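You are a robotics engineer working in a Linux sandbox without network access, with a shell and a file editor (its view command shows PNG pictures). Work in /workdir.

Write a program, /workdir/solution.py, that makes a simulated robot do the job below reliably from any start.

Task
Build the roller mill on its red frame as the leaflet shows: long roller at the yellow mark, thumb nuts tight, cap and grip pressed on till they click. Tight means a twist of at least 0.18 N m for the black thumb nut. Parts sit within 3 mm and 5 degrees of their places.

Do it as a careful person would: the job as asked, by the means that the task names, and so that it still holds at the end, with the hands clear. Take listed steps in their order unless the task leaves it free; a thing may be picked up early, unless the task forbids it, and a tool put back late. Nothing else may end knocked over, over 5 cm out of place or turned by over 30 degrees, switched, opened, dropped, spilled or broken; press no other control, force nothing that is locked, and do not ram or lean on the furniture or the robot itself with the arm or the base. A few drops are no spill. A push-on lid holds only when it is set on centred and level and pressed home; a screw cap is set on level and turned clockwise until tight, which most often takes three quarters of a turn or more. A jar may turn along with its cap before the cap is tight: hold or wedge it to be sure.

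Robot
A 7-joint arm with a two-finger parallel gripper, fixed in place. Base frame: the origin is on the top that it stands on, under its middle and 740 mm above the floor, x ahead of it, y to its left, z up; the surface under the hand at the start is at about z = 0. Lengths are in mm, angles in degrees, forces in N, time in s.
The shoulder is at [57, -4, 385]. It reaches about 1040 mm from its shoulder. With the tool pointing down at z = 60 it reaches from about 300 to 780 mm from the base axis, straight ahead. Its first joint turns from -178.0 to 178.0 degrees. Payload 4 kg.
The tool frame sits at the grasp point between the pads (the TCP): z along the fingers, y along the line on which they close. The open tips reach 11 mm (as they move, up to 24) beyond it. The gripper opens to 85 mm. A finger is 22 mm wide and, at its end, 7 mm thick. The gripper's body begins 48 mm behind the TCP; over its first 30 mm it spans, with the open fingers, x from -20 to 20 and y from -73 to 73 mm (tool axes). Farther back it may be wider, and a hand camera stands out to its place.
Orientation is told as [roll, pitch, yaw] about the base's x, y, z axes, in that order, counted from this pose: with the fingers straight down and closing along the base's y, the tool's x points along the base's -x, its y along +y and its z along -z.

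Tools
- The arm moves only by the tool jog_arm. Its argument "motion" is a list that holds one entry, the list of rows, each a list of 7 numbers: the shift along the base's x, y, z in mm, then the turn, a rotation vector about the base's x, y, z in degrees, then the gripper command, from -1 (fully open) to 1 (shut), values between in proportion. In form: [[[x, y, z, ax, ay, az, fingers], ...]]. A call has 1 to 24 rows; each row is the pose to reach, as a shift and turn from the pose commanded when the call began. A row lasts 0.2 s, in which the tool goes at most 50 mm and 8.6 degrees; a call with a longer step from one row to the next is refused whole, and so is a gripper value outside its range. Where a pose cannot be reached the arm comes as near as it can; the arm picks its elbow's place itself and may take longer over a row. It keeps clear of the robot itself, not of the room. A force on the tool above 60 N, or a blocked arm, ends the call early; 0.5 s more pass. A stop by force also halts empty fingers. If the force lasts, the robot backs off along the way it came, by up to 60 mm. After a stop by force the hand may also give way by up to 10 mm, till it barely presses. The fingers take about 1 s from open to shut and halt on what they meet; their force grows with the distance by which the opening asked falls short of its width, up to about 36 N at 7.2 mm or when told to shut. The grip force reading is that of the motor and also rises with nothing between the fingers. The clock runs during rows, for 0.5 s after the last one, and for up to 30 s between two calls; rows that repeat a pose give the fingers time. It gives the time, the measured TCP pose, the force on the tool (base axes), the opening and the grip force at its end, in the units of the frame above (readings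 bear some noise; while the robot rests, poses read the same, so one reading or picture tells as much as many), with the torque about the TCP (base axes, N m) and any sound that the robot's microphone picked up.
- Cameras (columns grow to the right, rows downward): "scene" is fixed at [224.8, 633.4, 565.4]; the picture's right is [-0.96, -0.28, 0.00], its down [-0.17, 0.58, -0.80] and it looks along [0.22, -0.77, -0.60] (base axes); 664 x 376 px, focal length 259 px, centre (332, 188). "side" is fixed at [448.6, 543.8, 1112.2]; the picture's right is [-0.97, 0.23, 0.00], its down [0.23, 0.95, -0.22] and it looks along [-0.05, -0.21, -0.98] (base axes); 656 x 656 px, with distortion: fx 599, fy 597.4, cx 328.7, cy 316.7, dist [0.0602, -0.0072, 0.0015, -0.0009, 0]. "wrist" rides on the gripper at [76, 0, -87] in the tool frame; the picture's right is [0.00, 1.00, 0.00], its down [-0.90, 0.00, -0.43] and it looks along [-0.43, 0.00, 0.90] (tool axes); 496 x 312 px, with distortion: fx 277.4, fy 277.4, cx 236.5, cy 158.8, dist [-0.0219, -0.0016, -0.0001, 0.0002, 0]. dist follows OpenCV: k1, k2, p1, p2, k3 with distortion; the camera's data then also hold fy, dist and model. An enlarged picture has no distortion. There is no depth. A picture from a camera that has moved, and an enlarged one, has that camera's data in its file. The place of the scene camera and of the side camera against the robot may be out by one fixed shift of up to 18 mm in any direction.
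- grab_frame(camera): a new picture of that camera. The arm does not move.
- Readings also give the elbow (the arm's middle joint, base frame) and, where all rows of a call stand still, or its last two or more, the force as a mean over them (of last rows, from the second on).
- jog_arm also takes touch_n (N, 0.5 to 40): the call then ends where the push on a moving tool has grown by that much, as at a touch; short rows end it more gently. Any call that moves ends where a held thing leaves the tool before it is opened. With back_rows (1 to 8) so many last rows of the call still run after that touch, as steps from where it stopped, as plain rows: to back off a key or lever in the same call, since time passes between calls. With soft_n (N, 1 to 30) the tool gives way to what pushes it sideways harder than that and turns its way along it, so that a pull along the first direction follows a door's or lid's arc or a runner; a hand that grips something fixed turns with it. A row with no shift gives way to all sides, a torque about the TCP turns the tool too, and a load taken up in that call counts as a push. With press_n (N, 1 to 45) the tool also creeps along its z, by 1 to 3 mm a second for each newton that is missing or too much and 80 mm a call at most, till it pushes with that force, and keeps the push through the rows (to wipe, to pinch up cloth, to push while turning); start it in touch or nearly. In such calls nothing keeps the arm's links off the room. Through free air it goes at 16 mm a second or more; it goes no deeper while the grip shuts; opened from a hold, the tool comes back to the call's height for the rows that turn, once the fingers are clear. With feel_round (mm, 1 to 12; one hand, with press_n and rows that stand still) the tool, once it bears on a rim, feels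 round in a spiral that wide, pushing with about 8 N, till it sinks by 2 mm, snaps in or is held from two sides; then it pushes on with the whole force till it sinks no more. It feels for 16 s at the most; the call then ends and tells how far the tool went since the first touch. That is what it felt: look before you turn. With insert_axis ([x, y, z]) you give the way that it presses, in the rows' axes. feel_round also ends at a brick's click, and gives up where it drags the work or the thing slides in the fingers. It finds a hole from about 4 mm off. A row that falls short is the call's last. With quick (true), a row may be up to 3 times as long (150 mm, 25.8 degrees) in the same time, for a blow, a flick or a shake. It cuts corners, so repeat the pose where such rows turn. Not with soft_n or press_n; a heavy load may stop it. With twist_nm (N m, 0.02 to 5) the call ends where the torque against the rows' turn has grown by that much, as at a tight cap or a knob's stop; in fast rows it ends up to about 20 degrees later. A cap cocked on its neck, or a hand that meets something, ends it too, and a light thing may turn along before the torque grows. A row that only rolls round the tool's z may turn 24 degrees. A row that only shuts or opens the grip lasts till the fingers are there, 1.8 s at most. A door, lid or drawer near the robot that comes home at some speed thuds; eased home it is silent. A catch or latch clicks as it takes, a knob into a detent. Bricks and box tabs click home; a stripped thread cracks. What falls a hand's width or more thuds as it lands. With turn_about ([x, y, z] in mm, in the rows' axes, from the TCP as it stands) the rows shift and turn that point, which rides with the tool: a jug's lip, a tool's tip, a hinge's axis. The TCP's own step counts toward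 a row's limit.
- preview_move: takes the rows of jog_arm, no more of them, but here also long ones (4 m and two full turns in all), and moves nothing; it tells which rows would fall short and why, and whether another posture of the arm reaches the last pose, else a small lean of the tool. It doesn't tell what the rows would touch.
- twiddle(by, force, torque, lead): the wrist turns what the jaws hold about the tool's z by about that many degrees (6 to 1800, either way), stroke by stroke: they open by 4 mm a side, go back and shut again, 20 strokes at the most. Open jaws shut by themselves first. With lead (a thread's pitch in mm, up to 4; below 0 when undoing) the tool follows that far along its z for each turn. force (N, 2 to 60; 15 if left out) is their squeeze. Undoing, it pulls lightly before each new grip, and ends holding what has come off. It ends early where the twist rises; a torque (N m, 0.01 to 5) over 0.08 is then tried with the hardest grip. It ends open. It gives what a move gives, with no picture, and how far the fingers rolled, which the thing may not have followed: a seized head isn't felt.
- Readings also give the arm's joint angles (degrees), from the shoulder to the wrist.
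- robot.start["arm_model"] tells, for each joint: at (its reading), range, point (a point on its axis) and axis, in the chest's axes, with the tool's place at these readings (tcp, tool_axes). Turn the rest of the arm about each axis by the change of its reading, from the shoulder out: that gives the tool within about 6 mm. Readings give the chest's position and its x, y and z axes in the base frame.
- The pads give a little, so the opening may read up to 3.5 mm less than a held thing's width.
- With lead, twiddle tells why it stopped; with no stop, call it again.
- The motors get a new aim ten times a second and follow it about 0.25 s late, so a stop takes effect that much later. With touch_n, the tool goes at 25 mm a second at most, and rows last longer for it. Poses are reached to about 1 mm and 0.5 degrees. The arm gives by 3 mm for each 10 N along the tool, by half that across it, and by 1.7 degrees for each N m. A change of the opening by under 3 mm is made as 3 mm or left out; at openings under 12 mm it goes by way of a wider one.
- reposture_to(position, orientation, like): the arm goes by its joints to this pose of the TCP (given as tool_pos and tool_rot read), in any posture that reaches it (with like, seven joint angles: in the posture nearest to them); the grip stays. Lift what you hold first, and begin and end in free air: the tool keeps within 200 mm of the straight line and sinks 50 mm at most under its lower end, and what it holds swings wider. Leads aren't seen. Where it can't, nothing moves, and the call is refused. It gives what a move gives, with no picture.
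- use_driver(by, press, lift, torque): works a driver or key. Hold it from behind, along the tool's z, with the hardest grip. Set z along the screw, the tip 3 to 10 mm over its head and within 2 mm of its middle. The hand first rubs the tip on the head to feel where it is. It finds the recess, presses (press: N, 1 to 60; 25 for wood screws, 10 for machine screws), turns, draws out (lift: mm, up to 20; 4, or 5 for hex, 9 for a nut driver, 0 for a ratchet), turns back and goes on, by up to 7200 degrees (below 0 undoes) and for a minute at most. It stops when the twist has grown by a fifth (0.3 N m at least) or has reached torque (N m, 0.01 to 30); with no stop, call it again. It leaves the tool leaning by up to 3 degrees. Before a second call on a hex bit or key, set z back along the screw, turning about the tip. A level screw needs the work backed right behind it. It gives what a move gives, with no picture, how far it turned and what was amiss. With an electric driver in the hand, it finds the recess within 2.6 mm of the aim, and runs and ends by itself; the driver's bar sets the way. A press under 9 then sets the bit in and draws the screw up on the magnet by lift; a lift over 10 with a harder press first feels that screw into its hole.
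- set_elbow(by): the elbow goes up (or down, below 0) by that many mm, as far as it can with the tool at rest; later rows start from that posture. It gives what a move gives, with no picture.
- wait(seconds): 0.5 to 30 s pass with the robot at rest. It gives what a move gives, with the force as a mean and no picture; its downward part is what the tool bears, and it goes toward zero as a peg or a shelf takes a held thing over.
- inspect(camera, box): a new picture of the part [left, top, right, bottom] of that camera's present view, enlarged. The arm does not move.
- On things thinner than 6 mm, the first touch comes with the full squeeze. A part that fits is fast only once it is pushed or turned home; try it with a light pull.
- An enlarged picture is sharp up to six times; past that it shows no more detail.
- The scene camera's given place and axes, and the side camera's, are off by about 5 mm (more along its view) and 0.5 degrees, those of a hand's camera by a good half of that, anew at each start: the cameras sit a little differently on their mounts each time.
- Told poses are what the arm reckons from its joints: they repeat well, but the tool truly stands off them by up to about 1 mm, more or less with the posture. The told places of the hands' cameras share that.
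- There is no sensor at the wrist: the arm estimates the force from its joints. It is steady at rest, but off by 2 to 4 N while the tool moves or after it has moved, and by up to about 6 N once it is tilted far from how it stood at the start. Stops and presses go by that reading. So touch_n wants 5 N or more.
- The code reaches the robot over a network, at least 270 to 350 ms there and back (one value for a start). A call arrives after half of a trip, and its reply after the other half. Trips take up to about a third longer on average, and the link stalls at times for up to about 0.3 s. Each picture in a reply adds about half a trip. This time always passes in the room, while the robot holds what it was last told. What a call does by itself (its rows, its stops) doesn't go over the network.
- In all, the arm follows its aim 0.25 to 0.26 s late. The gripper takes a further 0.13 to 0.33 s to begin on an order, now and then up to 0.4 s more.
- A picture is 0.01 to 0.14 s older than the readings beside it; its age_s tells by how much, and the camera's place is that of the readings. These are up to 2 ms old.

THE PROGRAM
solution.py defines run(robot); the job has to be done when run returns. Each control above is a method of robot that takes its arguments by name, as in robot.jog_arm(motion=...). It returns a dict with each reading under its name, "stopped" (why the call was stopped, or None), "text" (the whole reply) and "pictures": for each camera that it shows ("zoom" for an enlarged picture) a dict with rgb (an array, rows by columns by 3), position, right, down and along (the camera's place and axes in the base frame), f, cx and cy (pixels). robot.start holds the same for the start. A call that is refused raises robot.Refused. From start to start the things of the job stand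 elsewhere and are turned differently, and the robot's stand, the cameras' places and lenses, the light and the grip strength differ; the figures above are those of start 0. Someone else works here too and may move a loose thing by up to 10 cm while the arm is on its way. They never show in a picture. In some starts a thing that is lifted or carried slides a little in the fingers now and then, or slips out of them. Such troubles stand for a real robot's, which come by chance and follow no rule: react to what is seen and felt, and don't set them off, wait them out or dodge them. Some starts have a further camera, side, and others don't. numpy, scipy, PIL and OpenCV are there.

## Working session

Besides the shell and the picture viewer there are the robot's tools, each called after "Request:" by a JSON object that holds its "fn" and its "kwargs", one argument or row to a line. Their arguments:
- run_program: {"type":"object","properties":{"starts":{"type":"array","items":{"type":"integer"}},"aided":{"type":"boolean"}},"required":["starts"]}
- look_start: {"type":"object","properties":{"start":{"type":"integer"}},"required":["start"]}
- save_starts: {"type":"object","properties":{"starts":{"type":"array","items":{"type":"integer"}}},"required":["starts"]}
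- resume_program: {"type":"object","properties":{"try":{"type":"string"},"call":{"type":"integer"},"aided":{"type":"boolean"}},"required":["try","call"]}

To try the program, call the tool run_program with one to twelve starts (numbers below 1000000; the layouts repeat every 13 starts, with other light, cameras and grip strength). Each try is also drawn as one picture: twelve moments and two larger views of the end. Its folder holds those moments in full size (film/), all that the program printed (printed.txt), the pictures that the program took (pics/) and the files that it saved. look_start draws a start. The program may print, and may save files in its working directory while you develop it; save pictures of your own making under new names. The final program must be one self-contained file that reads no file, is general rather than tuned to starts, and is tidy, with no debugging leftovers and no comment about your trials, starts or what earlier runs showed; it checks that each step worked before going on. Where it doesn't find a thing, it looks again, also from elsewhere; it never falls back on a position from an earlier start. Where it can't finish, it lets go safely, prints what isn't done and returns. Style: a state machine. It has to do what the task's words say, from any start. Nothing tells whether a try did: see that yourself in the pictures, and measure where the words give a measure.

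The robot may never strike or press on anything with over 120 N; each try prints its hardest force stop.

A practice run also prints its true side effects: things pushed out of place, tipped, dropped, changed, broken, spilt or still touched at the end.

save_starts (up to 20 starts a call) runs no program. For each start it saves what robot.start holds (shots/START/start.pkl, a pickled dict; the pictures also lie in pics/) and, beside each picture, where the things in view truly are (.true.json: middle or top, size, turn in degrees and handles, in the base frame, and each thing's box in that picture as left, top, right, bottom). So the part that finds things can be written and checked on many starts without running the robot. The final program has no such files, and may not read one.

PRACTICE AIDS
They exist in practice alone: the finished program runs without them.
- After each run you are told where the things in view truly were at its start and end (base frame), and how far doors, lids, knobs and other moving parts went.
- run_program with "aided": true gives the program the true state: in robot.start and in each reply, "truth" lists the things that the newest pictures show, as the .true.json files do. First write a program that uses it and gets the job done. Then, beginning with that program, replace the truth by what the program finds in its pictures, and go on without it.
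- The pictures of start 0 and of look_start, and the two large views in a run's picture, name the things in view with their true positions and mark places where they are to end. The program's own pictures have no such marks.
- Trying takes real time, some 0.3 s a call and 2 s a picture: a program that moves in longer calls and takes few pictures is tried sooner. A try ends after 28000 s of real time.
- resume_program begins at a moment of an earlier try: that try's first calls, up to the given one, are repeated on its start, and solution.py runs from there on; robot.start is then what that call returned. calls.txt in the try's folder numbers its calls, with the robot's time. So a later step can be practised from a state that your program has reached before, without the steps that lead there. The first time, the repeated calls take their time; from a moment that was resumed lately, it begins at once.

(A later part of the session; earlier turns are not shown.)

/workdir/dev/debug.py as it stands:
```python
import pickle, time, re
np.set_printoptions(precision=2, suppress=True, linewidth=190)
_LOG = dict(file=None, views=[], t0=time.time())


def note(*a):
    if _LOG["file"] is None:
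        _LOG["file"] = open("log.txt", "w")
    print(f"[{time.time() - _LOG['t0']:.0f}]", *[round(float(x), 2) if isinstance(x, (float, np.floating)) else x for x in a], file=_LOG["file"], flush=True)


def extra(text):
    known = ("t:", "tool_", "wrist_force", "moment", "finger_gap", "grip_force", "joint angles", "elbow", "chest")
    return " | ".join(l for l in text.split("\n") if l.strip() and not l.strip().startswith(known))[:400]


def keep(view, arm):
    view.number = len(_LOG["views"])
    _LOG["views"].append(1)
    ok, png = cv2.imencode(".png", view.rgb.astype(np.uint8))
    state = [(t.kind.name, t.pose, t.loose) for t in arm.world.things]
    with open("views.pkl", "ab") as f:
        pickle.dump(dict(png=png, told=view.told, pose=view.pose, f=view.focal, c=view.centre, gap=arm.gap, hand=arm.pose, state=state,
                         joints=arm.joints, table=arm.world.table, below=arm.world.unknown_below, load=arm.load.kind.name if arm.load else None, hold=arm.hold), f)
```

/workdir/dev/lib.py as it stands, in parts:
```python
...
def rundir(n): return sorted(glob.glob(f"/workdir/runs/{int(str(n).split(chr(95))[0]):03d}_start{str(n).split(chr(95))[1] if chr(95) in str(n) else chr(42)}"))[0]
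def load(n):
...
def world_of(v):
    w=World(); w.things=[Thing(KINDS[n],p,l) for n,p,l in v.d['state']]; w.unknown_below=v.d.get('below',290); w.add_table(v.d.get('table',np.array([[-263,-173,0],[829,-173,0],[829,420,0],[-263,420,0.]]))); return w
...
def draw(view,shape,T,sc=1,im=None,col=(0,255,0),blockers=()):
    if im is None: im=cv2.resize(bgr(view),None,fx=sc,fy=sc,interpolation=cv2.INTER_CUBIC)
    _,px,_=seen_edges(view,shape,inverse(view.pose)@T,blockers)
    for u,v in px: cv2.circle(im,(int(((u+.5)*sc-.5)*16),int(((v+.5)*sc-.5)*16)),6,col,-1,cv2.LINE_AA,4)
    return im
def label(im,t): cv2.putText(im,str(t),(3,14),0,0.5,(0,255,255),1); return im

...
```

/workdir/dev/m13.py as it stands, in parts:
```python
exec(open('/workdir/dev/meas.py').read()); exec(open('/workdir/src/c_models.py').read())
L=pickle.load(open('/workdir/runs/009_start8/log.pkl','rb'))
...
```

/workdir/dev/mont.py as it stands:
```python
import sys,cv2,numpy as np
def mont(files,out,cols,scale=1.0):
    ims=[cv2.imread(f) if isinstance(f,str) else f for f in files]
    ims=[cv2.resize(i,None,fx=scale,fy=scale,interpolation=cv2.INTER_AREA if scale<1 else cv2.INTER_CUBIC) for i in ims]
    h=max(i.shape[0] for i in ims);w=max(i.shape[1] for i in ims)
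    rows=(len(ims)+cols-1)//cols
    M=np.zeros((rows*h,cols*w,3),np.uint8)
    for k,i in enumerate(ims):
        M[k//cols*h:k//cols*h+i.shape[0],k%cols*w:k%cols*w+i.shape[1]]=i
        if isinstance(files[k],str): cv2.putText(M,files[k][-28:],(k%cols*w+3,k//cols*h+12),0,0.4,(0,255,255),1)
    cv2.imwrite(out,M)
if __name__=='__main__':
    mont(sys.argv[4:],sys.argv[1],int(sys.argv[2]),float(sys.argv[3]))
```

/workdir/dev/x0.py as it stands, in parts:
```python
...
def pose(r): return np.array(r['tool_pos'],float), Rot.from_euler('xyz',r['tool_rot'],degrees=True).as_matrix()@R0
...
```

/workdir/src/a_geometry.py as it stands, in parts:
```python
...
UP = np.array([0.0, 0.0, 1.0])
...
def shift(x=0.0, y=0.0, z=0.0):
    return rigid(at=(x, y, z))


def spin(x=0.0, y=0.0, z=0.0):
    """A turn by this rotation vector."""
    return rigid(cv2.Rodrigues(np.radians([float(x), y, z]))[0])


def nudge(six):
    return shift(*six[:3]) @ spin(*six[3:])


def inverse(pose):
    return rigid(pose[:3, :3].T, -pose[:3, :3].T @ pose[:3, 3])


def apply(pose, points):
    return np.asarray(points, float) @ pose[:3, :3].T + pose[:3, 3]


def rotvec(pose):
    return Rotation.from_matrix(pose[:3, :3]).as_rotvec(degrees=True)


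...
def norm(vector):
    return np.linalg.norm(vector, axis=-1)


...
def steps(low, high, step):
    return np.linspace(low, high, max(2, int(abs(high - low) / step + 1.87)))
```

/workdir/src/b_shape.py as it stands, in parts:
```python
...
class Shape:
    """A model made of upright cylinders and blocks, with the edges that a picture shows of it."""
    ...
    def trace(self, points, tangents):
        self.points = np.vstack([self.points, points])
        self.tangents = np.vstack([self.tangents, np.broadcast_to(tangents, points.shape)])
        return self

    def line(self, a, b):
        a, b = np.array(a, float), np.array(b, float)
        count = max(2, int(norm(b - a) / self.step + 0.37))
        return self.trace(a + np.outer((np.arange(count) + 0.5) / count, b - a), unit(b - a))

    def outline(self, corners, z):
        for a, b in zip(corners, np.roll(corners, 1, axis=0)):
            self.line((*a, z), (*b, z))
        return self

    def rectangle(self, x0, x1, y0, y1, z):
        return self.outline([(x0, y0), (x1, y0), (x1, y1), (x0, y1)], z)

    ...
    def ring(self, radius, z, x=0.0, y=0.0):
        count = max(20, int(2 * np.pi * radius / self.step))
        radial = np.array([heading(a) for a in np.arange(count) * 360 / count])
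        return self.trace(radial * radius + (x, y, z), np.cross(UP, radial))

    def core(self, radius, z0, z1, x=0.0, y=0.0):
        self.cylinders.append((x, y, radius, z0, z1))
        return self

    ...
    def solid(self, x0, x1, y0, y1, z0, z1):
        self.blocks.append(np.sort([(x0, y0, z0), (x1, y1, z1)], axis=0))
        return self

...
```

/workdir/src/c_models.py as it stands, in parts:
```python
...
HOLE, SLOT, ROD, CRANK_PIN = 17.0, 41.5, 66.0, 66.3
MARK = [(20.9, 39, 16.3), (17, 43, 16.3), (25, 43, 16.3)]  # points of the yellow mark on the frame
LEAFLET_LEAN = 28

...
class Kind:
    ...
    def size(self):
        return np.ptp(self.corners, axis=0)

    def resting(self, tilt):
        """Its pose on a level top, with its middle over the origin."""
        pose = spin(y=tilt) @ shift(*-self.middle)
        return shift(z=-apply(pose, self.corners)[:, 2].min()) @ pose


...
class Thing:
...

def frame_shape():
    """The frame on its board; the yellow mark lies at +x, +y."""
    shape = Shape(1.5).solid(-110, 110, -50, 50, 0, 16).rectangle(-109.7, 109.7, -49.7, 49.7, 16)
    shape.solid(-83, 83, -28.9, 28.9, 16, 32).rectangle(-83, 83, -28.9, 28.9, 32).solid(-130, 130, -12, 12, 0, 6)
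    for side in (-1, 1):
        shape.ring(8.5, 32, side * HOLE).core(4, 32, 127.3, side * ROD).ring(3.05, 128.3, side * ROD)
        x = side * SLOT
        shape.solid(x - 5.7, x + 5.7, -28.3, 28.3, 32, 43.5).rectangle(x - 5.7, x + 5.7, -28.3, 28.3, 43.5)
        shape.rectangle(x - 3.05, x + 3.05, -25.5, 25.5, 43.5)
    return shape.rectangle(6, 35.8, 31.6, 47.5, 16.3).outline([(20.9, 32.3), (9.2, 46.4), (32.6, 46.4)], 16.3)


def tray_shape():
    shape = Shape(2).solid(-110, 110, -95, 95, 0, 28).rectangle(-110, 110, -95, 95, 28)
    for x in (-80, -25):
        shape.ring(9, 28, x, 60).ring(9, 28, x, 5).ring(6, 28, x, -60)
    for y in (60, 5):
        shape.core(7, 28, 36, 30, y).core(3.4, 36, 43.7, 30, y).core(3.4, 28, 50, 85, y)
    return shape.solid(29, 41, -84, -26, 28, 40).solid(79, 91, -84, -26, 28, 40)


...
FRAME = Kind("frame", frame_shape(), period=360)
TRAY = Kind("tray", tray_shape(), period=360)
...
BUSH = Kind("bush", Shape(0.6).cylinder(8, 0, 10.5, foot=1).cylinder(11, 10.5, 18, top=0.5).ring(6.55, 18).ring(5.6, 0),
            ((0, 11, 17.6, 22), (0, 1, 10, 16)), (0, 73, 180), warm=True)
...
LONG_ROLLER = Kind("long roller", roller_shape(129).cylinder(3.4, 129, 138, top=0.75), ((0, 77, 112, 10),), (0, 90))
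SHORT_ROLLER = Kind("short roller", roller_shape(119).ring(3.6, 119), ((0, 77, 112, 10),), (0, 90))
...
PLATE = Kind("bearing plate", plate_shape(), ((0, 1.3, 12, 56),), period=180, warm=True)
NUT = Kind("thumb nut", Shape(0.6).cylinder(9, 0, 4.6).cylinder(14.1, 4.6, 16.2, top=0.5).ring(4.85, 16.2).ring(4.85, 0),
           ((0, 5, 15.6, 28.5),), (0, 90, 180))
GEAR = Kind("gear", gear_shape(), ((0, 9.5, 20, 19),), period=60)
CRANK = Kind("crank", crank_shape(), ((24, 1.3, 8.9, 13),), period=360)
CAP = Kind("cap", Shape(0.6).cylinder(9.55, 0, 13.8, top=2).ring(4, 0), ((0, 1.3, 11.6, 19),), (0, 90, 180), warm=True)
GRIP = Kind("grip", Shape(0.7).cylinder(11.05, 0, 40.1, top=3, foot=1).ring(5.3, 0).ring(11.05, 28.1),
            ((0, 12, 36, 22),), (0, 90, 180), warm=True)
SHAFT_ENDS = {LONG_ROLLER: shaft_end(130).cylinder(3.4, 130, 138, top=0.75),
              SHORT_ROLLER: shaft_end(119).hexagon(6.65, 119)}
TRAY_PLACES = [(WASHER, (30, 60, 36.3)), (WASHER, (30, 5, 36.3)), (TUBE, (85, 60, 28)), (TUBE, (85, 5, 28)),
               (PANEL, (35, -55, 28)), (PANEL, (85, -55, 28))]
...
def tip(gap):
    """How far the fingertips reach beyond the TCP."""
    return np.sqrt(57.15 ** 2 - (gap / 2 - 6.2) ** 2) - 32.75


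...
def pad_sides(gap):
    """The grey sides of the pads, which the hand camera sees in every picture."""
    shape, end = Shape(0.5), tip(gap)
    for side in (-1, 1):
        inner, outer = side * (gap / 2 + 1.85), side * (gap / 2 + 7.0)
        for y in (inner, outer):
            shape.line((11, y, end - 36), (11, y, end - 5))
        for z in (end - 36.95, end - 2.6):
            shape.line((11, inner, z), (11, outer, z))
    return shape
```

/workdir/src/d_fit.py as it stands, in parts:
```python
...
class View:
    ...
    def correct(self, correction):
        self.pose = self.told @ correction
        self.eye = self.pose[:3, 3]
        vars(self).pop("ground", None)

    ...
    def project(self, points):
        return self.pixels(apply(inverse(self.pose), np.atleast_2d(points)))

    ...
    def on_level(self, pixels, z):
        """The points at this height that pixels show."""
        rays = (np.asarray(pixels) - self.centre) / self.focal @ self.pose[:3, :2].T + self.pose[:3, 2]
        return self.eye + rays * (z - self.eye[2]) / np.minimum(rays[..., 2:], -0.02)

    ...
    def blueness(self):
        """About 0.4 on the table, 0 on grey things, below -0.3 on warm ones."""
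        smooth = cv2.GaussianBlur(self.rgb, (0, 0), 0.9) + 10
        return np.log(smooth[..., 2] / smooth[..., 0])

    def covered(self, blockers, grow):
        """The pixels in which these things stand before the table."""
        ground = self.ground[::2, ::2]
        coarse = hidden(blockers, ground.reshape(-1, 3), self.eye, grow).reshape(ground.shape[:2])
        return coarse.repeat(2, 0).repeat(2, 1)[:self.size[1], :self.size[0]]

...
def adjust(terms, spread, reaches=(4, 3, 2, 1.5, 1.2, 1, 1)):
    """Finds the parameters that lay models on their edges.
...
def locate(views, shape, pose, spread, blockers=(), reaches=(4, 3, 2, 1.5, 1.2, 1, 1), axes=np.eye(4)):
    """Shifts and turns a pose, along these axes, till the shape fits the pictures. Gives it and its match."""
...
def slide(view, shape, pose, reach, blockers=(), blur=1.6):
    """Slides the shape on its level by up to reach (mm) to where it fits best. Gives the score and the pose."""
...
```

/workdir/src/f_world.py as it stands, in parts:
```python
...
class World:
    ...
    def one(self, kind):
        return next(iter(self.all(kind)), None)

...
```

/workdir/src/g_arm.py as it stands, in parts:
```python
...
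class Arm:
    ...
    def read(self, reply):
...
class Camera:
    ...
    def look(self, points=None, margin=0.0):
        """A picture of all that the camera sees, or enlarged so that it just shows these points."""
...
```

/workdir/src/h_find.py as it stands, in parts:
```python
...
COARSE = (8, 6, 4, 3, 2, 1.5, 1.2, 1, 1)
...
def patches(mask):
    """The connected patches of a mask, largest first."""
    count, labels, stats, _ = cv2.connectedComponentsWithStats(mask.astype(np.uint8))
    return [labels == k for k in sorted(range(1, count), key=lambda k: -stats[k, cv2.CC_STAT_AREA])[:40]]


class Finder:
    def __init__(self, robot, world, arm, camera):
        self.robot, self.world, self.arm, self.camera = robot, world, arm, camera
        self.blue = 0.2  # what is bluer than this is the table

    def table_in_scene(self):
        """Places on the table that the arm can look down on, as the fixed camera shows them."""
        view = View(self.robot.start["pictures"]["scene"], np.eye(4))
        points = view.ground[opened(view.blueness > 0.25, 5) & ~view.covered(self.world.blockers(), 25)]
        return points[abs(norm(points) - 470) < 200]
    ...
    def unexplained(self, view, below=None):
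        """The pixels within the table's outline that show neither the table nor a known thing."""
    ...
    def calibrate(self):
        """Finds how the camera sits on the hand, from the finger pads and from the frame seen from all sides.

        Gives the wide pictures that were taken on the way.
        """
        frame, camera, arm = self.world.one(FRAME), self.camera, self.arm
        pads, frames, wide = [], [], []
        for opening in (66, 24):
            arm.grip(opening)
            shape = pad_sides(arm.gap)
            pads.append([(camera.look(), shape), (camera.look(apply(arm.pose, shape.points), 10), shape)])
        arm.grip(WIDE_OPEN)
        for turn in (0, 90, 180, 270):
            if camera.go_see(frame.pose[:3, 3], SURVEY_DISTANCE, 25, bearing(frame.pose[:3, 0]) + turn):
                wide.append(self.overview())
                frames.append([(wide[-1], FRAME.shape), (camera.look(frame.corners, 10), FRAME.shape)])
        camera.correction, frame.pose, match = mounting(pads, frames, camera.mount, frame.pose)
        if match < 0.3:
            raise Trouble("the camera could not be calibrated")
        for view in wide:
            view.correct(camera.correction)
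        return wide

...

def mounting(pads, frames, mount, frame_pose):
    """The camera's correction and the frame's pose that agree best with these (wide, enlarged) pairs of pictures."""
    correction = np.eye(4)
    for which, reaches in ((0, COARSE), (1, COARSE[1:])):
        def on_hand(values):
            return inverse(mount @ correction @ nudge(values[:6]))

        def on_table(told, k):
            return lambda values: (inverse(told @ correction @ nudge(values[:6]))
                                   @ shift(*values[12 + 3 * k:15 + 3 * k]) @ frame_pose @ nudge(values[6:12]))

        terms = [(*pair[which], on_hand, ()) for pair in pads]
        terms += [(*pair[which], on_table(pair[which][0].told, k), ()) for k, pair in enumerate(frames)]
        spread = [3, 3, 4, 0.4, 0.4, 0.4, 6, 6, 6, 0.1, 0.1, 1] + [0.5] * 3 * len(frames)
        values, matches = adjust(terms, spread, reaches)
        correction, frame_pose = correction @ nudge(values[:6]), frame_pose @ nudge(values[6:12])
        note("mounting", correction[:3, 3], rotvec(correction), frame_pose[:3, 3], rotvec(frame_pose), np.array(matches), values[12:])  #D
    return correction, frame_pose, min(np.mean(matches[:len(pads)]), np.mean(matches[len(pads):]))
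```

View /workdir/view/a.png

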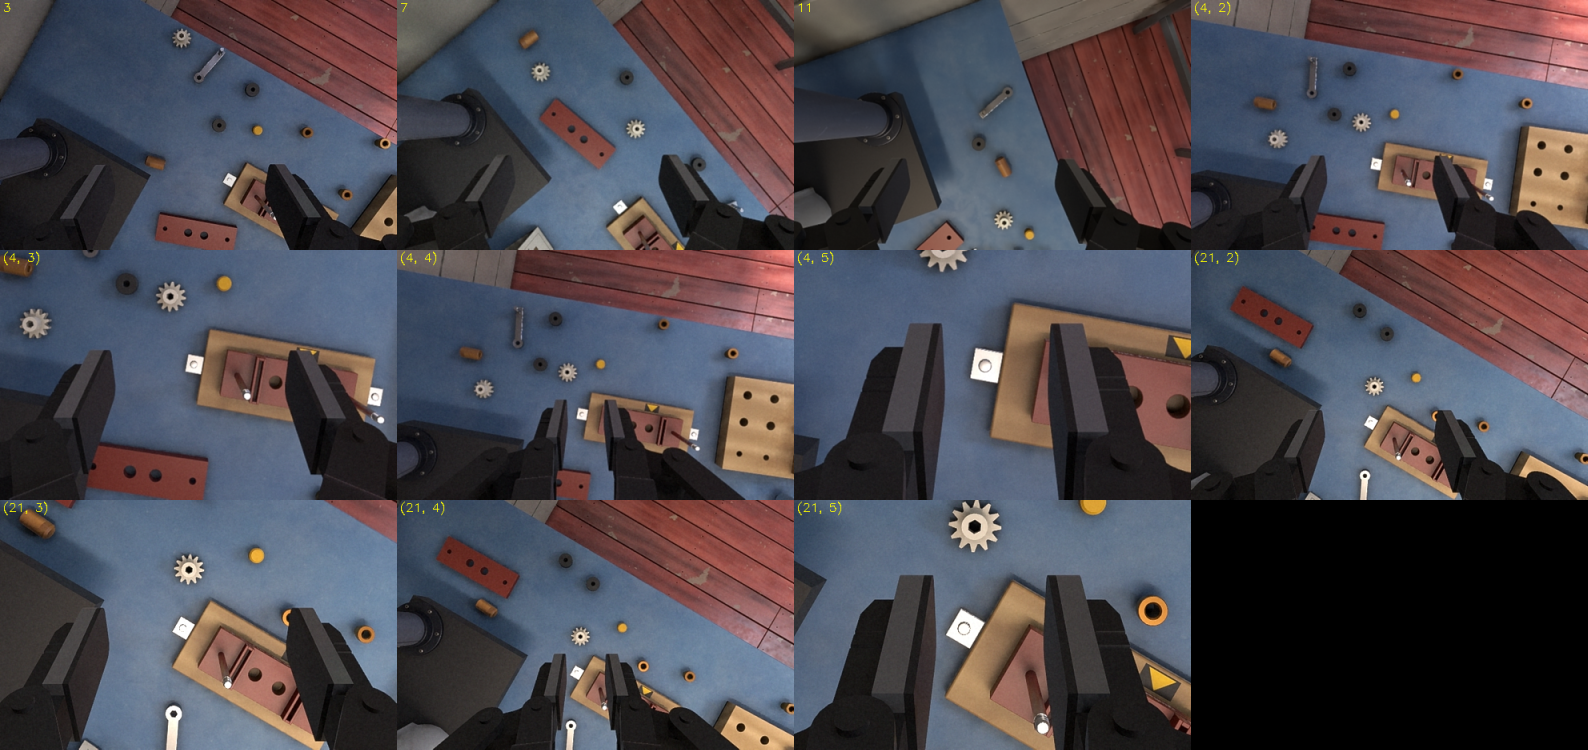

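```bash
cd /workdir; python - <<'E'
p='/workdir/src/c_models.py'; s=open(p).read()
a=s.index('def frame_shape'); b=s.index('def tray_shape')
s=s[:a]+'''def frame_shape():
    """The frame on its board; the yellow mark lies at +x, +y."""
    shape = Shape(1.5).solid(-110, 110, -50, 50, 0, 14).rectangle(-109.7, 109.7, -49.7, 49.7, 14)
    shape.solid(-83, 83, -28.9, 28.9, 14, 30).rectangle(-83, 83, -28.9, 28.9, 30).solid(-131, 131, -12, 12, 0, 4)
    for side in (-1, 1):
        shape.ring(8.5, 30, side * HOLE).core(4, 30, 125.3, side * ROD).ring(3.05, 126.3, side * ROD)
        x = side * SLOT
        shape.solid(x - 5.7, x + 5.7, -28.3, 28.3, 30, 41.5).rectangle(x - 5.7, x + 5.7, -28.3, 28.3, 41.5)
        shape.rectangle(x - 3.05, x + 3.05, -25.5, 25.5, 41.5)
    return shape.rectangle(6, 35.8, 31.6, 47.5, 14.3).outline([(20.9, 32.3), (9.2, 46.4), (32.6, 46.4)], 14.3)


'''+s[b:]
s=s.replace("MARK = [(20.9, 39, 16.3), (17, 43, 16.3), (25, 43, 16.3)]","MARK = [(20.9, 39, 14.3), (17, 43, 14.3), (25, 43, 14.3)]").replace("LEAFLET_LEAN = 28","LEAFLET_LEAN = 30")
open(p,'w').write(s)
p='/workdir/src/h_find.py'; s=open(p).read()
s=s.replace("""            pads.append([(camera.look(), shape), (camera.look(apply(arm.pose, shape.points), 10), shape)])
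""","""            pads.append([(camera.look(), shape), (camera.look(apply(arm.pose, shape.points), 10), shape)])
            for view, _ in pads[-1]:
                view.hand = []
""")
open(p,'w').write(s)
E
cat > dev/t4.py <<'E'
exec(open('dev/lib.py').read())
ims=[]
for s in ['12','13_1','13_2','13_4','13_5','13_6','13_9','13_10','13_12','13_21']:
    V=load(s); fr=world_of(V[2]).one(FRAME).pose@shift(z=2)
    for v in V[2:6]: v.hand=[]
    pads=[[(V[i+k],pad_sides(V[i].d['gap'])) for k in (0,1)] for i in (2,4)]
    frames=[[(V[i+k],FRAME.shape) for k in (0,1)] for i in (6,8,10,12)]
    mount=inverse(V[2].d['hand'])@V[2].told
    out=[]
    note=lambda *a: out.append(a)
    c,f,m=mounting(pads,frames,mount,fr)
    print(s,*out[-1][1:6])
    for i in (3,5):
        V[i].correct(c); ims.append(label(draw(V[i],pad_sides(V[i].d['gap']),V[i].d['hand']),(s,i)))
mont(ims[:12],'view/a.png',4,.8)
E
python dev/t4.py
```

```text
12 [-2.73 -2.94 -0.93] [-0.47  0.87 -0.25] [338.15 168.82   0.34] [0.03 0.03 0.49] [0.43 0.47 0.75 0.78 0.77 0.82]
13_1 [-1.86 -1.28 -1.5 ] [-0.26  0.14  0.02] [392.47 220.45   0.27] [ 0.07 -0.05  0.16] [0.91 0.64 0.76 0.83 0.8  0.84]
13_2 [-0.02  1.84  0.34] [0.36 0.   0.03] [390.96 219.6   -7.2 ] [ 0.02 -0.05 -0.28] [0.55 0.15 0.69 0.73 0.69 0.75]
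13_4 [-0.82 -0.65 -6.68] [ 0.37 -0.02 -0.35] [341.04 270.56   0.08] [ 0.05 -0.02  0.26] [0.85 0.53 0.75 0.8  0.76 0.83]
13_5 [3.08 0.99 2.8 ] [ 0.18 -0.6   0.32] [431.03 -50.59   3.67] [  0.03   0.01 -45.5 ] [0.35 0.32 0.77 0.8  0.79 0.82]
13_6 [ 0.51  0.95 -0.13] [-0.04  0.51 -0.55] [391.37 220.05   0.03] [ 0.05 -0.   -0.01] [0.89 0.84 0.77 0.82 0.81 0.85]
13_9 [-1.2   2.07  2.87] [ 0.16  0.19 -0.14] [390.15 121.25   0.29] [ 0.05 -0.02  0.14] [0.85 0.66 0.73 0.79 0.78 0.81]
13_10 [-1.6   1.81 -1.48] [ 0.26  0.07 -0.05] [391.07 220.58  -0.24] [ 0.05 -0.04 -0.04] [0.82 0.85 0.72 0.72 0.71 0.77]
13_12 [-3.01  0.44  0.63] [ 0.01  0.42 -0.01] [391.08 220.62  -0.25] [0.06 0.01 0.02] [0.87 0.73 0.77 0.79 0.8  0.82]
13_21 [ 1.38 -2.85 -0.95] [-0.01 -0.01 -0.04] [338.38 218.68  -0.4 ] [ 0.01  0.04 -0.24] [0.86 0.75 0.77 0.8  0.79 0.82]
```

```bash
cd /workdir; python - <<'E'
p='/workdir/src/c_models.py'; s=open(p).read()
s=s.replace("""    shape, end = Shape(0.5), tip(gap)
    for side in (-1, 1):
        inner, outer = side * (gap / 2 + 1.85), side * (gap / 2 + 7.0)
        for y in (inner, outer):
            shape.line((11, y, end - 36), (11, y, end - 5))
        for z in (end - 36.95, end - 2.6):
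            shape.line((11, inner, z), (11, outer, z))
""","""    shape, end = Shape(1.0), tip(gap)
    for side in (-1, 1):
        for out in (1.85, 7.0):
            shape.line((11, side * (gap / 2 + out), end - 36), (11, side * (gap / 2 + out), end - 5))
        for z in (end - 36.95, end - 2.6):
            shape.trace(np.array([(11, side * (gap / 2 + out), z) for out in np.linspace(2.4, 6.4, 20)]), (0, 1, 0))
""")
open(p,'w').write(s)
p='/workdir/src/h_find.py'; s=open(p).read()
a=s.index('def mounting')
s=s[:a]+'''def mounting(pads, frames, mount, frame_pose):
    """The camera's correction and the frame's pose that agree best with these (wide, enlarged) pairs of pictures."""
    def on_hand(correction):
        return lambda values: inverse(mount @ correction @ nudge(values[:6]))

    def on_table(told, k):
        return lambda values: (inverse(told @ correction @ nudge(values[:6]))
                               @ shift(*values[12 + 3 * k:15 + 3 * k]) @ frame_pose @ nudge(values[6:12]))

    tries = []
    for start in product((-3.5, 0, 3.5), (-3, 0, 3), (-5, 0, 5)):
        values, matches = adjust([(*wide, on_hand(shift(*start)), ()) for wide, _ in pads], [3, 3, 3, 0.02, 0.02, 0.05])
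        tries.append((np.mean(matches), shift(*start) @ nudge(values)))
    correction = max(tries, key=lambda pair: pair[0])[1]
    note("pads", sorted(round(m, 2) for m, _ in tries)[::-1], correction[:3, 3])  #D
    spread = np.array([0, 0, 0, 0, 0, 0, 6, 6, 6, 0.05, 0.05, 1] + [0.5] * 3 * len(frames)) + 1e-3
    for which, reaches in ((0, COARSE), (0, COARSE[4:]), (1, COARSE[3:])):
        terms = [(*pair[which], on_hand(correction), ()) for pair in pads]
        terms += [(*pair[which], on_table(pair[which][0].told, k), ()) for k, pair in enumerate(frames)]
        values, matches = adjust(terms, spread, reaches)
        correction, frame_pose = correction @ nudge(values[:6]), frame_pose @ nudge(values[6:12])
        spread[:6] = 1, 1, 1, 0.3, 0.3, 0.3
        note("mounting", correction[:3, 3], rotvec(correction), frame_pose[:3, 3], rotvec(frame_pose), np.array(matches), values[12:])  #D
    return correction, frame_pose, min(np.mean(matches[:len(pads)]), np.mean(matches[len(pads):]))


'''
open(p,'w').write(s)
E
sed -i 's/    print(s,\*out\[-1\]\[1:6\])/    print(s,out[0][1][:27:3],out[0][2]);print("   ",*out[-2][1:6]);print("   ",*out[-1][1:6])/' dev/t4.py; time python dev/t4.py
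```

```text
12 [np.float64(0.82), np.float64(0.82), np.float64(0.43), np.float64(0.39), np.float64(0.28), np.float64(0.21), np.float64(0.17), np.float64(0.15), np.float64(0.12)] [ 4.16 -2.03 -0.81]
    [ 4.35 -2.63 -0.63] [-0.31 -0.05  0.15] [338.18 168.7   -1.15] [ 0.01  0.01 -0.14] [0.81 0.85 0.69 0.68 0.68 0.69]
    [ 4.35 -2.7  -0.73] [-0.41 -0.06  0.14] [338.23 168.74  -0.23] [ 0.01  0.02 -0.12] [0.85 0.78 0.77 0.81 0.78 0.83]
13_1 [np.float64(0.85), np.float64(0.84), np.float64(0.47), np.float64(0.41), np.float64(0.35), np.float64(0.32), np.float64(0.28), np.float64(0.24), np.float64(0.19)] [-1.52 -0.89 -1.62]
    [-1.71 -1.19 -1.57] [-0.16  0.11  0.06] [392.49 220.39  -0.69] [ 0.01 -0.01  0.09] [0.91 0.78 0.7  0.68 0.68 0.69]
    [-1.83 -1.27 -1.51] [-0.26  0.13  0.04] [392.45 220.44   0.25] [ 0.03 -0.02  0.14] [0.93 0.63 0.76 0.83 0.8  0.84]
13_2 [np.float64(0.8), np.float64(0.47), np.float64(0.42), np.float64(0.4), np.float64(0.32), np.float64(0.27), np.float64(0.24), np.float64(0.23), np.float64(0.18)] [-2.59 -0.79 -6.29]
    [-3.59 -1.52 -6.18] [-0.39  0.44 -0.19] [390.81 219.72  -0.32] [ 0.   -0.    0.05] [0.79 0.83 0.63 0.61 0.64 0.63]
    [-3.73 -1.61 -6.43] [-0.48  0.49 -0.23] [390.92 219.63   0.29] [ 0.02 -0.01  0.1 ] [0.78 0.82 0.72 0.77 0.72 0.8 ]
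13_4 [np.float64(0.78), np.float64(0.5), np.float64(0.4), np.float64(0.36), np.float64(0.33), np.float64(0.28), np.float64(0.26), np.float64(0.26), np.float64(0.22)] [-0.53 -1.61 -6.37]
    [-0.46 -0.93 -6.51] [ 0.34 -0.08 -0.13] [341.02 270.56   0.48] [ 0.   -0.    0.03] [0.79 0.81 0.67 0.65 0.66 0.65]
    [-0.59 -0.67 -6.65] [ 0.37 -0.06 -0.16] [341.05 270.55   0.04] [ 0.01 -0.01  0.07] [0.81 0.63 0.75 0.8  0.76 0.82]
13_5 [np.float64(0.83), np.float64(0.49), np.float64(0.38), np.float64(0.35), np.float64(0.32), np.float64(0.3), np.float64(0.26), np.float64(0.21), np.float64(0.18)] [-3.42 -1.5   6.97]
    [-3.93 -1.08  6.97] [0.25 0.3  0.08] [431.04 -50.63  -1.65] [  0.     0.   -45.04] [0.89 0.81 0.7  0.69 0.66 0.7 ]
    [-3.8  -1.06  6.94] [0.22 0.28 0.12] [431.04 -50.56  -1.54] [  0.     0.   -45.08] [0.89 0.6  0.78 0.84 0.79 0.85]
13_6 [np.float64(0.83), np.float64(0.77), np.float64(0.62), np.float64(0.45), np.float64(0.39), np.float64(0.36), np.float64(0.34), np.float64(0.31), np.float64(0.24)] [1.78 0.96 0.01]
    [0.59 0.93 0.02] [ 0.01  0.48 -0.52] [391.36 220.01  -0.27] [ 0.   -0.   -0.06] [0.87 0.86 0.68 0.68 0.72 0.69]
    [ 0.48  0.94 -0.13] [-0.04  0.51 -0.57] [391.37 220.04   0.02] [ 0.02 -0.    0.02] [0.87 0.85 0.76 0.82 0.81 0.85]
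13_9 [np.float64(0.78), np.float64(0.77), np.float64(0.47), np.float64(0.45), np.float64(0.34), np.float64(0.31), np.float64(0.25), np.float64(0.23), np.float64(0.2)] [-0.71  1.61  3.05]
    [-0.98  1.88  3.03] [0.16 0.14 0.01] [390.16 121.3    0.45] [ 0.   -0.   -0.01] [0.78 0.78 0.66 0.65 0.66 0.65]
    [-1.13  2.07  2.86] [ 0.16  0.17 -0.07] [390.14 121.24   0.33] [ 0.02 -0.01  0.06] [0.78 0.71 0.73 0.79 0.78 0.81]
13_10 [np.float64(0.79), np.float64(0.79), np.float64(0.49), np.float64(0.43), np.float64(0.37), np.float64(0.36), np.float64(0.34), np.float64(0.26), np.float64(0.23)] [-1.41  1.21 -1.1 ]
    [-1.59  1.65 -1.12] [ 0.25  0.07 -0.07] [391.01 220.57   0.17] [ 0.01 -0.01 -0.03] [0.8  0.79 0.64 0.57 0.6  0.62]
    [-1.64  1.8  -1.47] [ 0.25  0.08 -0.09] [391.06 220.56  -0.17] [ 0.02 -0.02  0.  ] [0.79 0.85 0.72 0.72 0.71 0.77]
13_12 [np.float64(0.86), np.float64(0.85), np.float64(0.42), np.float64(0.39), np.float64(0.34), np.float64(0.32), np.float64(0.3), np.float64(0.28), np.float64(0.21)] [-2.17  0.31  0.69]
    [-2.9   0.46  0.71] [ 0.08  0.38 -0.02] [391.1  220.65  -1.16] [0.01 0.   0.  ] [0.88 0.84 0.67 0.65 0.67 0.68]
    [-3.04  0.42  0.68] [-0.    0.42 -0.04] [391.08 220.6   -0.25] [0.02 0.01 0.04] [0.89 0.72 0.77 0.79 0.81 0.82]
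13_21 [np.float64(0.84), np.float64(0.81), np.float64(0.48), np.float64(0.35), np.float64(0.34), np.float64(0.29), np.float64(0.17), np.float64(0.16), np.float64(0.15)] [ 1.38 -2.97 -0.7 ]
    [ 1.45 -2.95 -0.7 ] [ 0.01 -0.02  0.04] [338.37 218.73  -0.61] [ 0.    0.01 -0.34] [0.83 0.86 0.68 0.67 0.68 0.68]
    [ 1.38 -2.86 -0.91] [-0.02 -0.01 -0.05] [338.39 218.68  -0.34] [ 0.    0.02 -0.23] [0.83 0.8  0.77 0.8  0.79 0.82]
real	0m11.864s
user	0m11.682s
sys	0m0.123s
```

View /workdir/view/a.png

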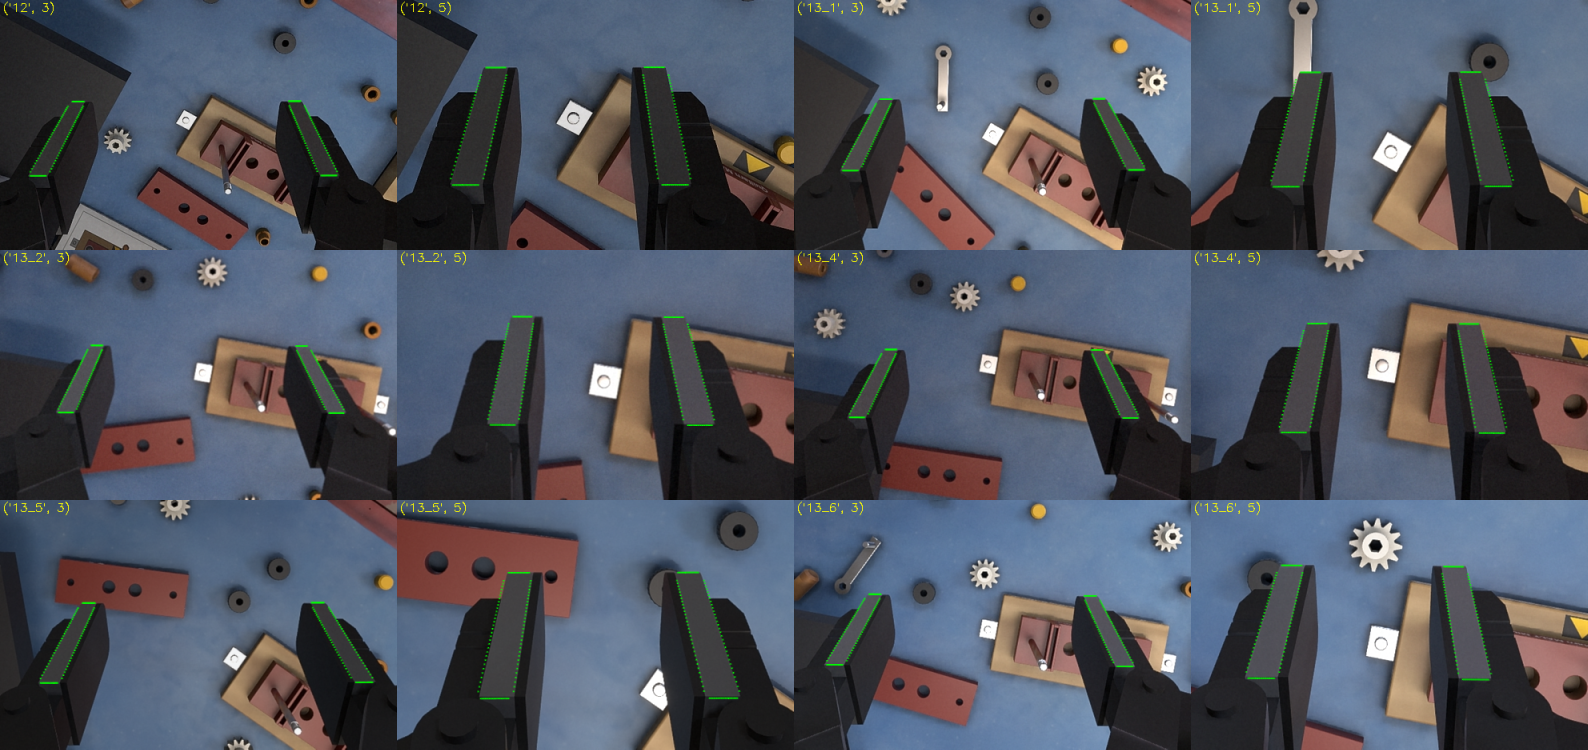

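```bash
cd /workdir; python - <<'E'
p='/workdir/src/h_find.py'; s=open(p).read()
s=s.replace("product((-3.5, 0, 3.5), (-3, 0, 3), (-5, 0, 5))","product((-6, -3, 0, 3, 6), (-4.5, -1.5, 1.5, 4.5), (-9, -4.5, 0, 4.5, 9))")
s=s.replace('''class Finder:
''','''def silhouette(view, shape, pose):
    mask = np.zeros(view.size[::-1], np.uint8)
    for hull in shape.hulls:
        cv2.fillConvexPoly(mask, cv2.convexHull(np.rint(view.project(apply(pose, hull))).astype(np.int32)), 1)
    return mask > 0


def lies(kind, tilt):
    """The turns about the upright at which a resting thing has to be tried."""
    period = kind.period if tilt in (0, 180) else 360
    return steps(0, period, np.clip(420 / norm(kind.size), 3, 14))[:-1] if period else [0]


def recognise(view, patch, kinds, world, blue):
    """The things that may make this patch of a picture, as (score, thing), best first."""
    pixels = np.argwhere(patch)[:, ::-1]
    reach = 0.5 * norm(np.ptp(view.on_level(pixels, 10), axis=0)) + 5
    warm = np.mean(view.blueness[patch] < -0.3)
    blockers, found = world.blockers(), []
    free = ~view.covered(blockers + view.hand, 0)
    for kind in [kind for kind in kinds if (warm > 0.15 if kind.warm else warm < 0.75)]:
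        for tilt in kind.tilts:
            rest = kind.resting(tilt)
            height = apply(rest, kind.middle)[2]
            levels = {world.level(view.on_level(pixels.mean(0), height + z) + (x, y, 0))
                      for z, x, y in ((0, 0, 0), (14, 0, 0), (28, 0, 0), (14, 15, 15), (14, -15, -15))}
            slid = []
            for level, yaw in product(levels, lies(kind, tilt)):
                spot = view.on_level(pixels.mean(0), level + height) - UP * height
                slid.append(slide(view, kind.shape, shift(*spot) @ spin(z=yaw) @ rest, reach + 0.2 * height, blur=2.0))
            for _, pose in sorted(slid, key=lambda pair: -pair[0])[:3]:
                pose, match = locate([view], kind.shape, pose, (2, 2, 0.5, 0, 0, 6), blockers)
                mask = silhouette(view, kind.shape, pose)
                inner = view.blueness[mask & free]
                if len(inner) > 0.45 * mask.sum():
                    explained = np.mean(cv2.dilate(mask.astype(np.uint8), np.ones((7, 7), np.uint8))[patch])
                    coloured = np.mean(inner < -0.2) if kind.warm else np.mean(inner > -0.3)
                    solid = 1 if kind in SHAFT_ENDS else np.mean(inner < blue + 0.08)
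                    found.append((match * explained ** 0.6 * min(1, coloured + 0.25) * min(1, solid + 0.2), Thing(kind, pose)))
                    found[-1][1].why = np.array([match, explained, coloured, solid])  #D
    return sorted(found, key=lambda pair: -pair[0])


class Finder:
''')
open(p,'w').write(s)
E
cat > dev/t5.py <<'E'
exec(open('dev/lib.py').read())
import re,json
PARTS=[BUSH,CAP,GRIP,PLATE,NUT,GEAR,CRANK,LONG_ROLLER,SHORT_ROLLER]
ims=[]
for s in sys.argv[1].split(','):
    V=load(s); fr=world_of(V[2]).one(FRAME).pose@shift(z=2)
    for v in V[2:6]: v.hand=[]
    pads=[[(V[i+k],pad_sides(V[i].d['gap'])) for k in (0,1)] for i in (2,4)]
    frames=[[(V[i+k],FRAME.shape) for k in (0,1)] for i in (6,8,10,12)]
    c,f,m=mounting(pads,frames,inverse(V[2].d['hand'])@V[2].told,fr)
    for v in V: v.correct(c)
    w=world_of(V[-1]); w.one(FRAME).pose=f
    tr=w.one(TRAY); tr.pose=locate([V[15]],TRAY.shape,tr.pose,(5,5,5,0,0,2),reaches=COARSE)[0]
    for k,p in TRAY_PLACES: w.things.append(Thing(k,tr.pose@shift(*p)))
    fi=Finder(None,w,None,None); fi.blue=.2
    for l in open(rundir(s)+'/log.txt'):
        m=re.search(r'blob (\d+) \[(.*)\]',l)
        if not m: continue
        v=V[int(m[1])]; spot=np.array(m[2].split(),float); px=v.project(spot)[0]
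        P=[p for p in patches(fi.unexplained(v)) if p.sum()>150]
        if not P: print(s,m[1],'no patch'); continue
        patch=min(P,key=lambda p:norm(np.argwhere(p)[:,::-1]-px).min())
        t=time.time(); F=recognise(v,patch,PARTS,w,.2)
        if not F: print(s,m[1],'nothing'); continue
        a=F[0]; b=next((x for x in F if x[1].kind is not a[1].kind or abs(x[1].tilt-a[1].tilt)>20),a)
        d=lambda x:f"{x[1].kind.name[:6]:6}{x[1].tilt:4.0f} {x[0]:.2f} {x[1].why}"
        flag=a[0]<.5 or b[0]>.72*a[0]
        if flag: 
            print(s,m[1],d(a),'|',d(b),np.round(a[1].middle),f'{time.time()-t:.1f}s')
            im=draw(v,a[1].kind.shape,a[1].pose); cv2.drawContours(im,cv2.findContours(patch.astype(np.uint8),0,1)[0],-1,(0,0,255),1); ims.append(label(im,f'{s} {m[1]} {d(a)[:15]}'))
        else: print(f'{a[1].kind.name[:3]}{a[1].tilt:.0f}:{a[0]:.2f}/{b[0]:.2f}',end=' ')
    print()
mont(ims[:30],sys.argv[2],5,.64)
E
export OMP_NUM_THREADS=1; (python dev/t5.py 12,13_1 view/a.png > /tmp/o1 &  python dev/t5.py 13_6,13_10 view/b.png >/tmp/o2; wait); cat /tmp/o1 /tmp/o2
```

```text
bea0:0.66/0.05 12 18 short    0 0.65 [0.66 0.97 0.93 1.  ] | long r   0 0.57 [0.58 0.97 0.93 1.  ] [577. 136.  60.] 3.0s
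12 19 short    0 0.65 [0.65 1.   1.   1.  ] | long r   0 0.64 [0.64 1.   1.   1.  ] [678.  77.  59.] 2.7s
bus0:0.66/0.32 bus0:0.71/0.30 12 22 thumb  180 0.48 [0.48 1.   1.   0.92] | thumb   90 0.46 [0.46 1.   1.   0.9 ] [267. 333.   8.] 2.5s
12 23 cap      0 0.82 [0.82 1.   0.99 1.  ] | cap    180 0.75 [0.75 1.   0.98 1.  ] [378. 232.   7.] 2.2s
bus180:0.77/0.45 lon0:0.60/0.20 bea0:0.93/0.10 12 28 short    0 0.68 [0.68 1.   0.84 1.  ] | long r   0 0.61 [0.61 1.   0.85 1.  ] [577. 136.  59.] 5.6s
12 29 short    0 0.72 [0.72 1.   1.   1.  ] | long r   0 0.72 [0.72 1.   1.   1.  ] [676.  77.  60.] 2.4s
gri90:0.62/0.15 gea0:0.78/0.18 gea0:0.79/0.20 thu0:0.64/0.39 bus0:0.74/0.27 thu0:0.67/0.39 12 36 bearin   0 0.48 [0.55 0.79 0.85 0.86] | bush     0 0.36 [0.71 0.33 0.75 0.98] [235. 432.   6.] 3.1s
bus180:0.68/0.44 12 38 cap      0 0.93 [0.94 0.99 1.   1.  ] | cap    180 0.73 [0.73 0.99 1.   1.  ] [379. 231.   7.] 2.0s
bus0:0.71/0.33 gri90:0.63/0.23 gea0:0.80/0.18 gea0:0.73/0.09 thu0:0.60/0.38 12 45 cap      0 0.79 [0.81 0.96 0.98 1.  ] | cap    180 0.61 [0.63 0.96 0.97 1.  ] [378. 230.   7.] 1.0s
bus180:0.76/0.44 12 47 thumb   90 0.16 [0.26 0.71 1.   0.55] | thumb    0 0.15 [0.21 1.   1.   0.5 ] [-110.  199.   14.] 2.3s

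13_1 17 long r   0 0.68 [0.68 1.   1.   1.  ] | short    0 0.64 [0.66 0.95 1.   1.  ] [737. 135.  69.] 2.9s
13_1 18 short    0 0.71 [0.71 1.   1.   1.  ] | long r   0 0.62 [0.62 1.   1.   1.  ] [597. 133.  60.] 2.6s
gea0:0.80/0.17 bus0:0.73/0.33 13_1 21 cap      0 0.82 [0.82 1.   0.98 1.  ] | cap    180 0.67 [0.67 1.   0.98 1.  ] [356. 404.   7.] 1.3s
bus0:0.73/0.25 thu0:0.63/0.43 13_1 24 long r   0 0.05 [0.1  0.32 1.   1.  ] | short    0 0.05 [0.1  0.32 1.   1.  ] [619. 174.  98.] 9.5s
bus0:0.75/0.28 13_1 26 gear     0 0.02 [0.09 0.14 1.   0.52] | thumb    0 0.00 [0.15 0.   1.   0.32] [733. 155.  39.] 6.6s
bea0:0.94/0.09 13_1 29 long r  90 0.10 [0.21 0.27 0.99 1.  ] | short   90 0.04 [0.19 0.06 0.99 1.  ] [618. 145.  16.] 6.9s
gea0:0.84/0.21 gea0:0.80/0.18 cra0:0.62/0.20 bus0:0.65/0.33 13_1 34 cap      0 0.85 [0.85 1.   0.99 1.  ] | cap    180 0.72 [0.72 1.   0.99 1.  ] [355. 405.   7.] 1.1s
thu0:0.64/0.40 thu0:0.67/0.42 bus0:0.69/0.26 13_1 38 long r  90 0.22 [0.22 1.   1.   1.  ] | short   90 0.21 [0.21 1.   1.   1.  ] [517. 239.  16.] 4.1s
bea0:0.96/0.06 cra0:0.62/0.17 gea0:0.83/0.17 gri90:0.63/0.30 thu0:0.59/0.33 bus0:0.78/0.32 13_1 46 crank    0 0.14 [0.15 0.95 1.   0.9 ] | long r  90 0.12 [0.12 1.   1.   1.  ] [276. 258.  18.] 2.2s
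13_1 47 short   90 0.20 [0.2 1.  1.  1. ] | long r  90 0.19 [0.19 1.   1.   1.  ] [265. 194.  16.] 2.3s
13_1 49 long r   0 0.66 [0.66 1.   0.99 1.  ] | short    0 0.64 [0.67 0.94 0.99 1.  ] [737. 135.  69.] 2.8s
bus0:0.68/0.26 bus0:0.72/0.24 
13_6 17 short    0 0.38 [0.65 0.41 1.   1.  ] | long r   0 0.37 [0.64 0.41 1.   1.  ] [623.  95.  60.] 3.2s
gea0:0.82/0.19 bus0:0.74/0.30 13_6 20 bush    73 0.49 [0.49 1.   0.88 0.98] | cap     90 0.26 [0.27 0.9  0.88 0.94] [515. 427.  10.] 1.1s
bus0:0.70/0.27 bus0:0.75/0.26 bea0:0.93/0.08 13_6 25 long r   0 0.43 [0.69 0.46 1.   1.  ] | short    0 0.42 [0.67 0.46 1.   1.  ] [624.  95.  69.] 3.2s
gea0:0.83/0.18 cra0:0.61/0.10 gri90:0.73/0.23 bus0:0.78/0.33 bus0:0.69/0.35 bus0:0.70/0.29 thu0:0.64/0.38 13_6 33 cap      0 0.84 [0.84 1.   0.98 1.  ] | cap    180 0.69 [0.69 1.   0.97 1.  ] [306. 385.   7.] 1.1s
thu0:0.63/0.39 13_6 35 thumb   90 0.28 [0.39 0.75 1.   0.64] | crank    0 0.22 [0.24 1.   1.   0.7 ] [684.  39.  14.] 2.6s
bea0:0.94/0.13 cra0:0.77/0.26 gea0:0.82/0.18 gri90:0.64/0.29 thu0:0.65/0.36 13_6 42 cap      0 0.83 [0.83 1.   0.97 1.  ] | cap    180 0.70 [0.7  1.   0.96 1.  ] [306. 385.   7.] 1.1s
thu0:0.66/0.39 13_6 44 crank    0 0.18 [0.2  0.79 1.   0.84] | short   90 0.11 [0.21 0.33 1.   1.  ] [-116.  463.   18.] 3.9s
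13_6 45 bearin   0 0.25 [0.54 1.   0.22 0.93] | crank    0 0.17 [0.22 0.67 0.99 0.84] [-69. 484.   6.] 8.0s
13_6 46 bearin   0 0.31 [0.54 1.   0.32 0.92] | crank    0 0.19 [0.26 0.62 0.99 0.82] [-69. 484.   6.] 7.7s
gea0:0.80/0.17 bus0:0.72/0.27 bus73:0.55/0.28 gea0:0.81/0.27 13_6 52 short   90 0.09 [0.18 0.31 1.   1.  ] | bearin   0 0.08 [0.13 1.   0.53 0.55] [649. 436.  16.] 8.3s
bus0:0.70/0.29 bus0:0.66/0.28 
bea0:0.92/0.05 13_10 18 long r   0 0.59 [0.65 0.86 0.96 1.  ] | short    0 0.56 [0.65 0.77 0.96 1.  ] [562. 137.  69.] 4.5s
13_10 19 short    0 0.03 [0.17 0.06 1.   1.  ] | long r   0 0.03 [0.16 0.06 1.   1.  ] [588. 166.  89.] 5.6s
gea0:0.77/0.18 13_10 21 nothing
bus0:0.64/0.34 bus0:0.65/0.26 bus0:0.67/0.24 bea0:0.68/0.10 13_10 27 long r   0 0.20 [0.66 0.14 1.   1.  ] | short    0 0.19 [0.66 0.12 1.   1.  ] [562. 137.  69.] 5.4s
gea0:0.78/0.19 13_10 29 crank    0 0.12 [0.37 0.22 0.58 1.  ] | gear     0 0.08 [0.15 0.34 0.74 0.91] [503. 253.  18.] 4.8s
gea0:0.77/0.19 13_10 31 bearin   0 0.26 [0.44 0.44 0.72 0.97] | bush     0 0.19 [0.67 0.12 0.93 1.  ] [443. 120.   6.] 7.8s
13_10 32 long r   0 0.15 [0.35 0.25 0.95 1.  ] | thumb   90 0.10 [0.34 0.13 0.9  1.  ] [501. 189.  69.] 5.3s
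thu0:0.58/0.37 13_10 34 cap      0 0.76 [0.76 1.   0.99 1.  ] | cap    180 0.69 [0.69 1.   0.99 1.  ] [192. 348.   7.] 1.1s
thu0:0.60/0.38 13_10 36 thumb   90 0.18 [0.21 0.77 1.   0.94] | thumb    0 0.13 [0.18 1.   1.   0.55] [198. 216.  14.] 2.1s
13_10 38 crank    0 0.34 [0.73 0.28 1.   0.99] | short   90 0.11 [0.22 0.32 1.   1.  ] [171. 206.  18.] 3.6s
gea0:0.75/0.15 gea0:0.66/0.13 gri90:0.53/0.21 thu0:0.58/0.36 thu0:0.51/0.32 13_10 44 cap      0 0.80 [0.83 0.94 0.98 1.  ] | cap    180 0.62 [0.64 0.94 0.97 1.  ] [193. 348.   7.] 1.1s
13_10 45 crank    0 0.04 [0.11 0.2  1.   1.  ] | gear     0 0.02 [0.13 0.07 1.   1.  ] [262. 189.  18.] 4.6s
13_10 46 long r  90 0.15 [0.15 1.   1.   1.  ] | long r   0 0.07 [0.08 0.72 1.   1.  ] [262. 243.  16.] 2.2s
bus0:0.62/0.29 13_10 49 short    0 0.04 [0.05 0.77 1.   1.  ] | short    0 0.04 [0.05 0.77 1.   1.  ] [712. 184.  89.] 5.0s
13_10 50 long r   0 0.02 [0.04 0.39 1.   1.  ] | long r   0 0.02 [0.04 0.39 1.   1.  ] [676. 192.  69.] 5.7s
bus0:0.68/0.25 
```

```bash
cd /workdir; python - <<'E'
import cv2,numpy as np
a=cv2.imread('view/a.png');b=cv2.imread('view/b.png');print(a.shape,b.shape)
cv2.imwrite('view/c.png',np.vstack([a[:800],b[:1000]]))
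E
```

```text
(1000, 1585, 3) (1000, 1585, 3)
```

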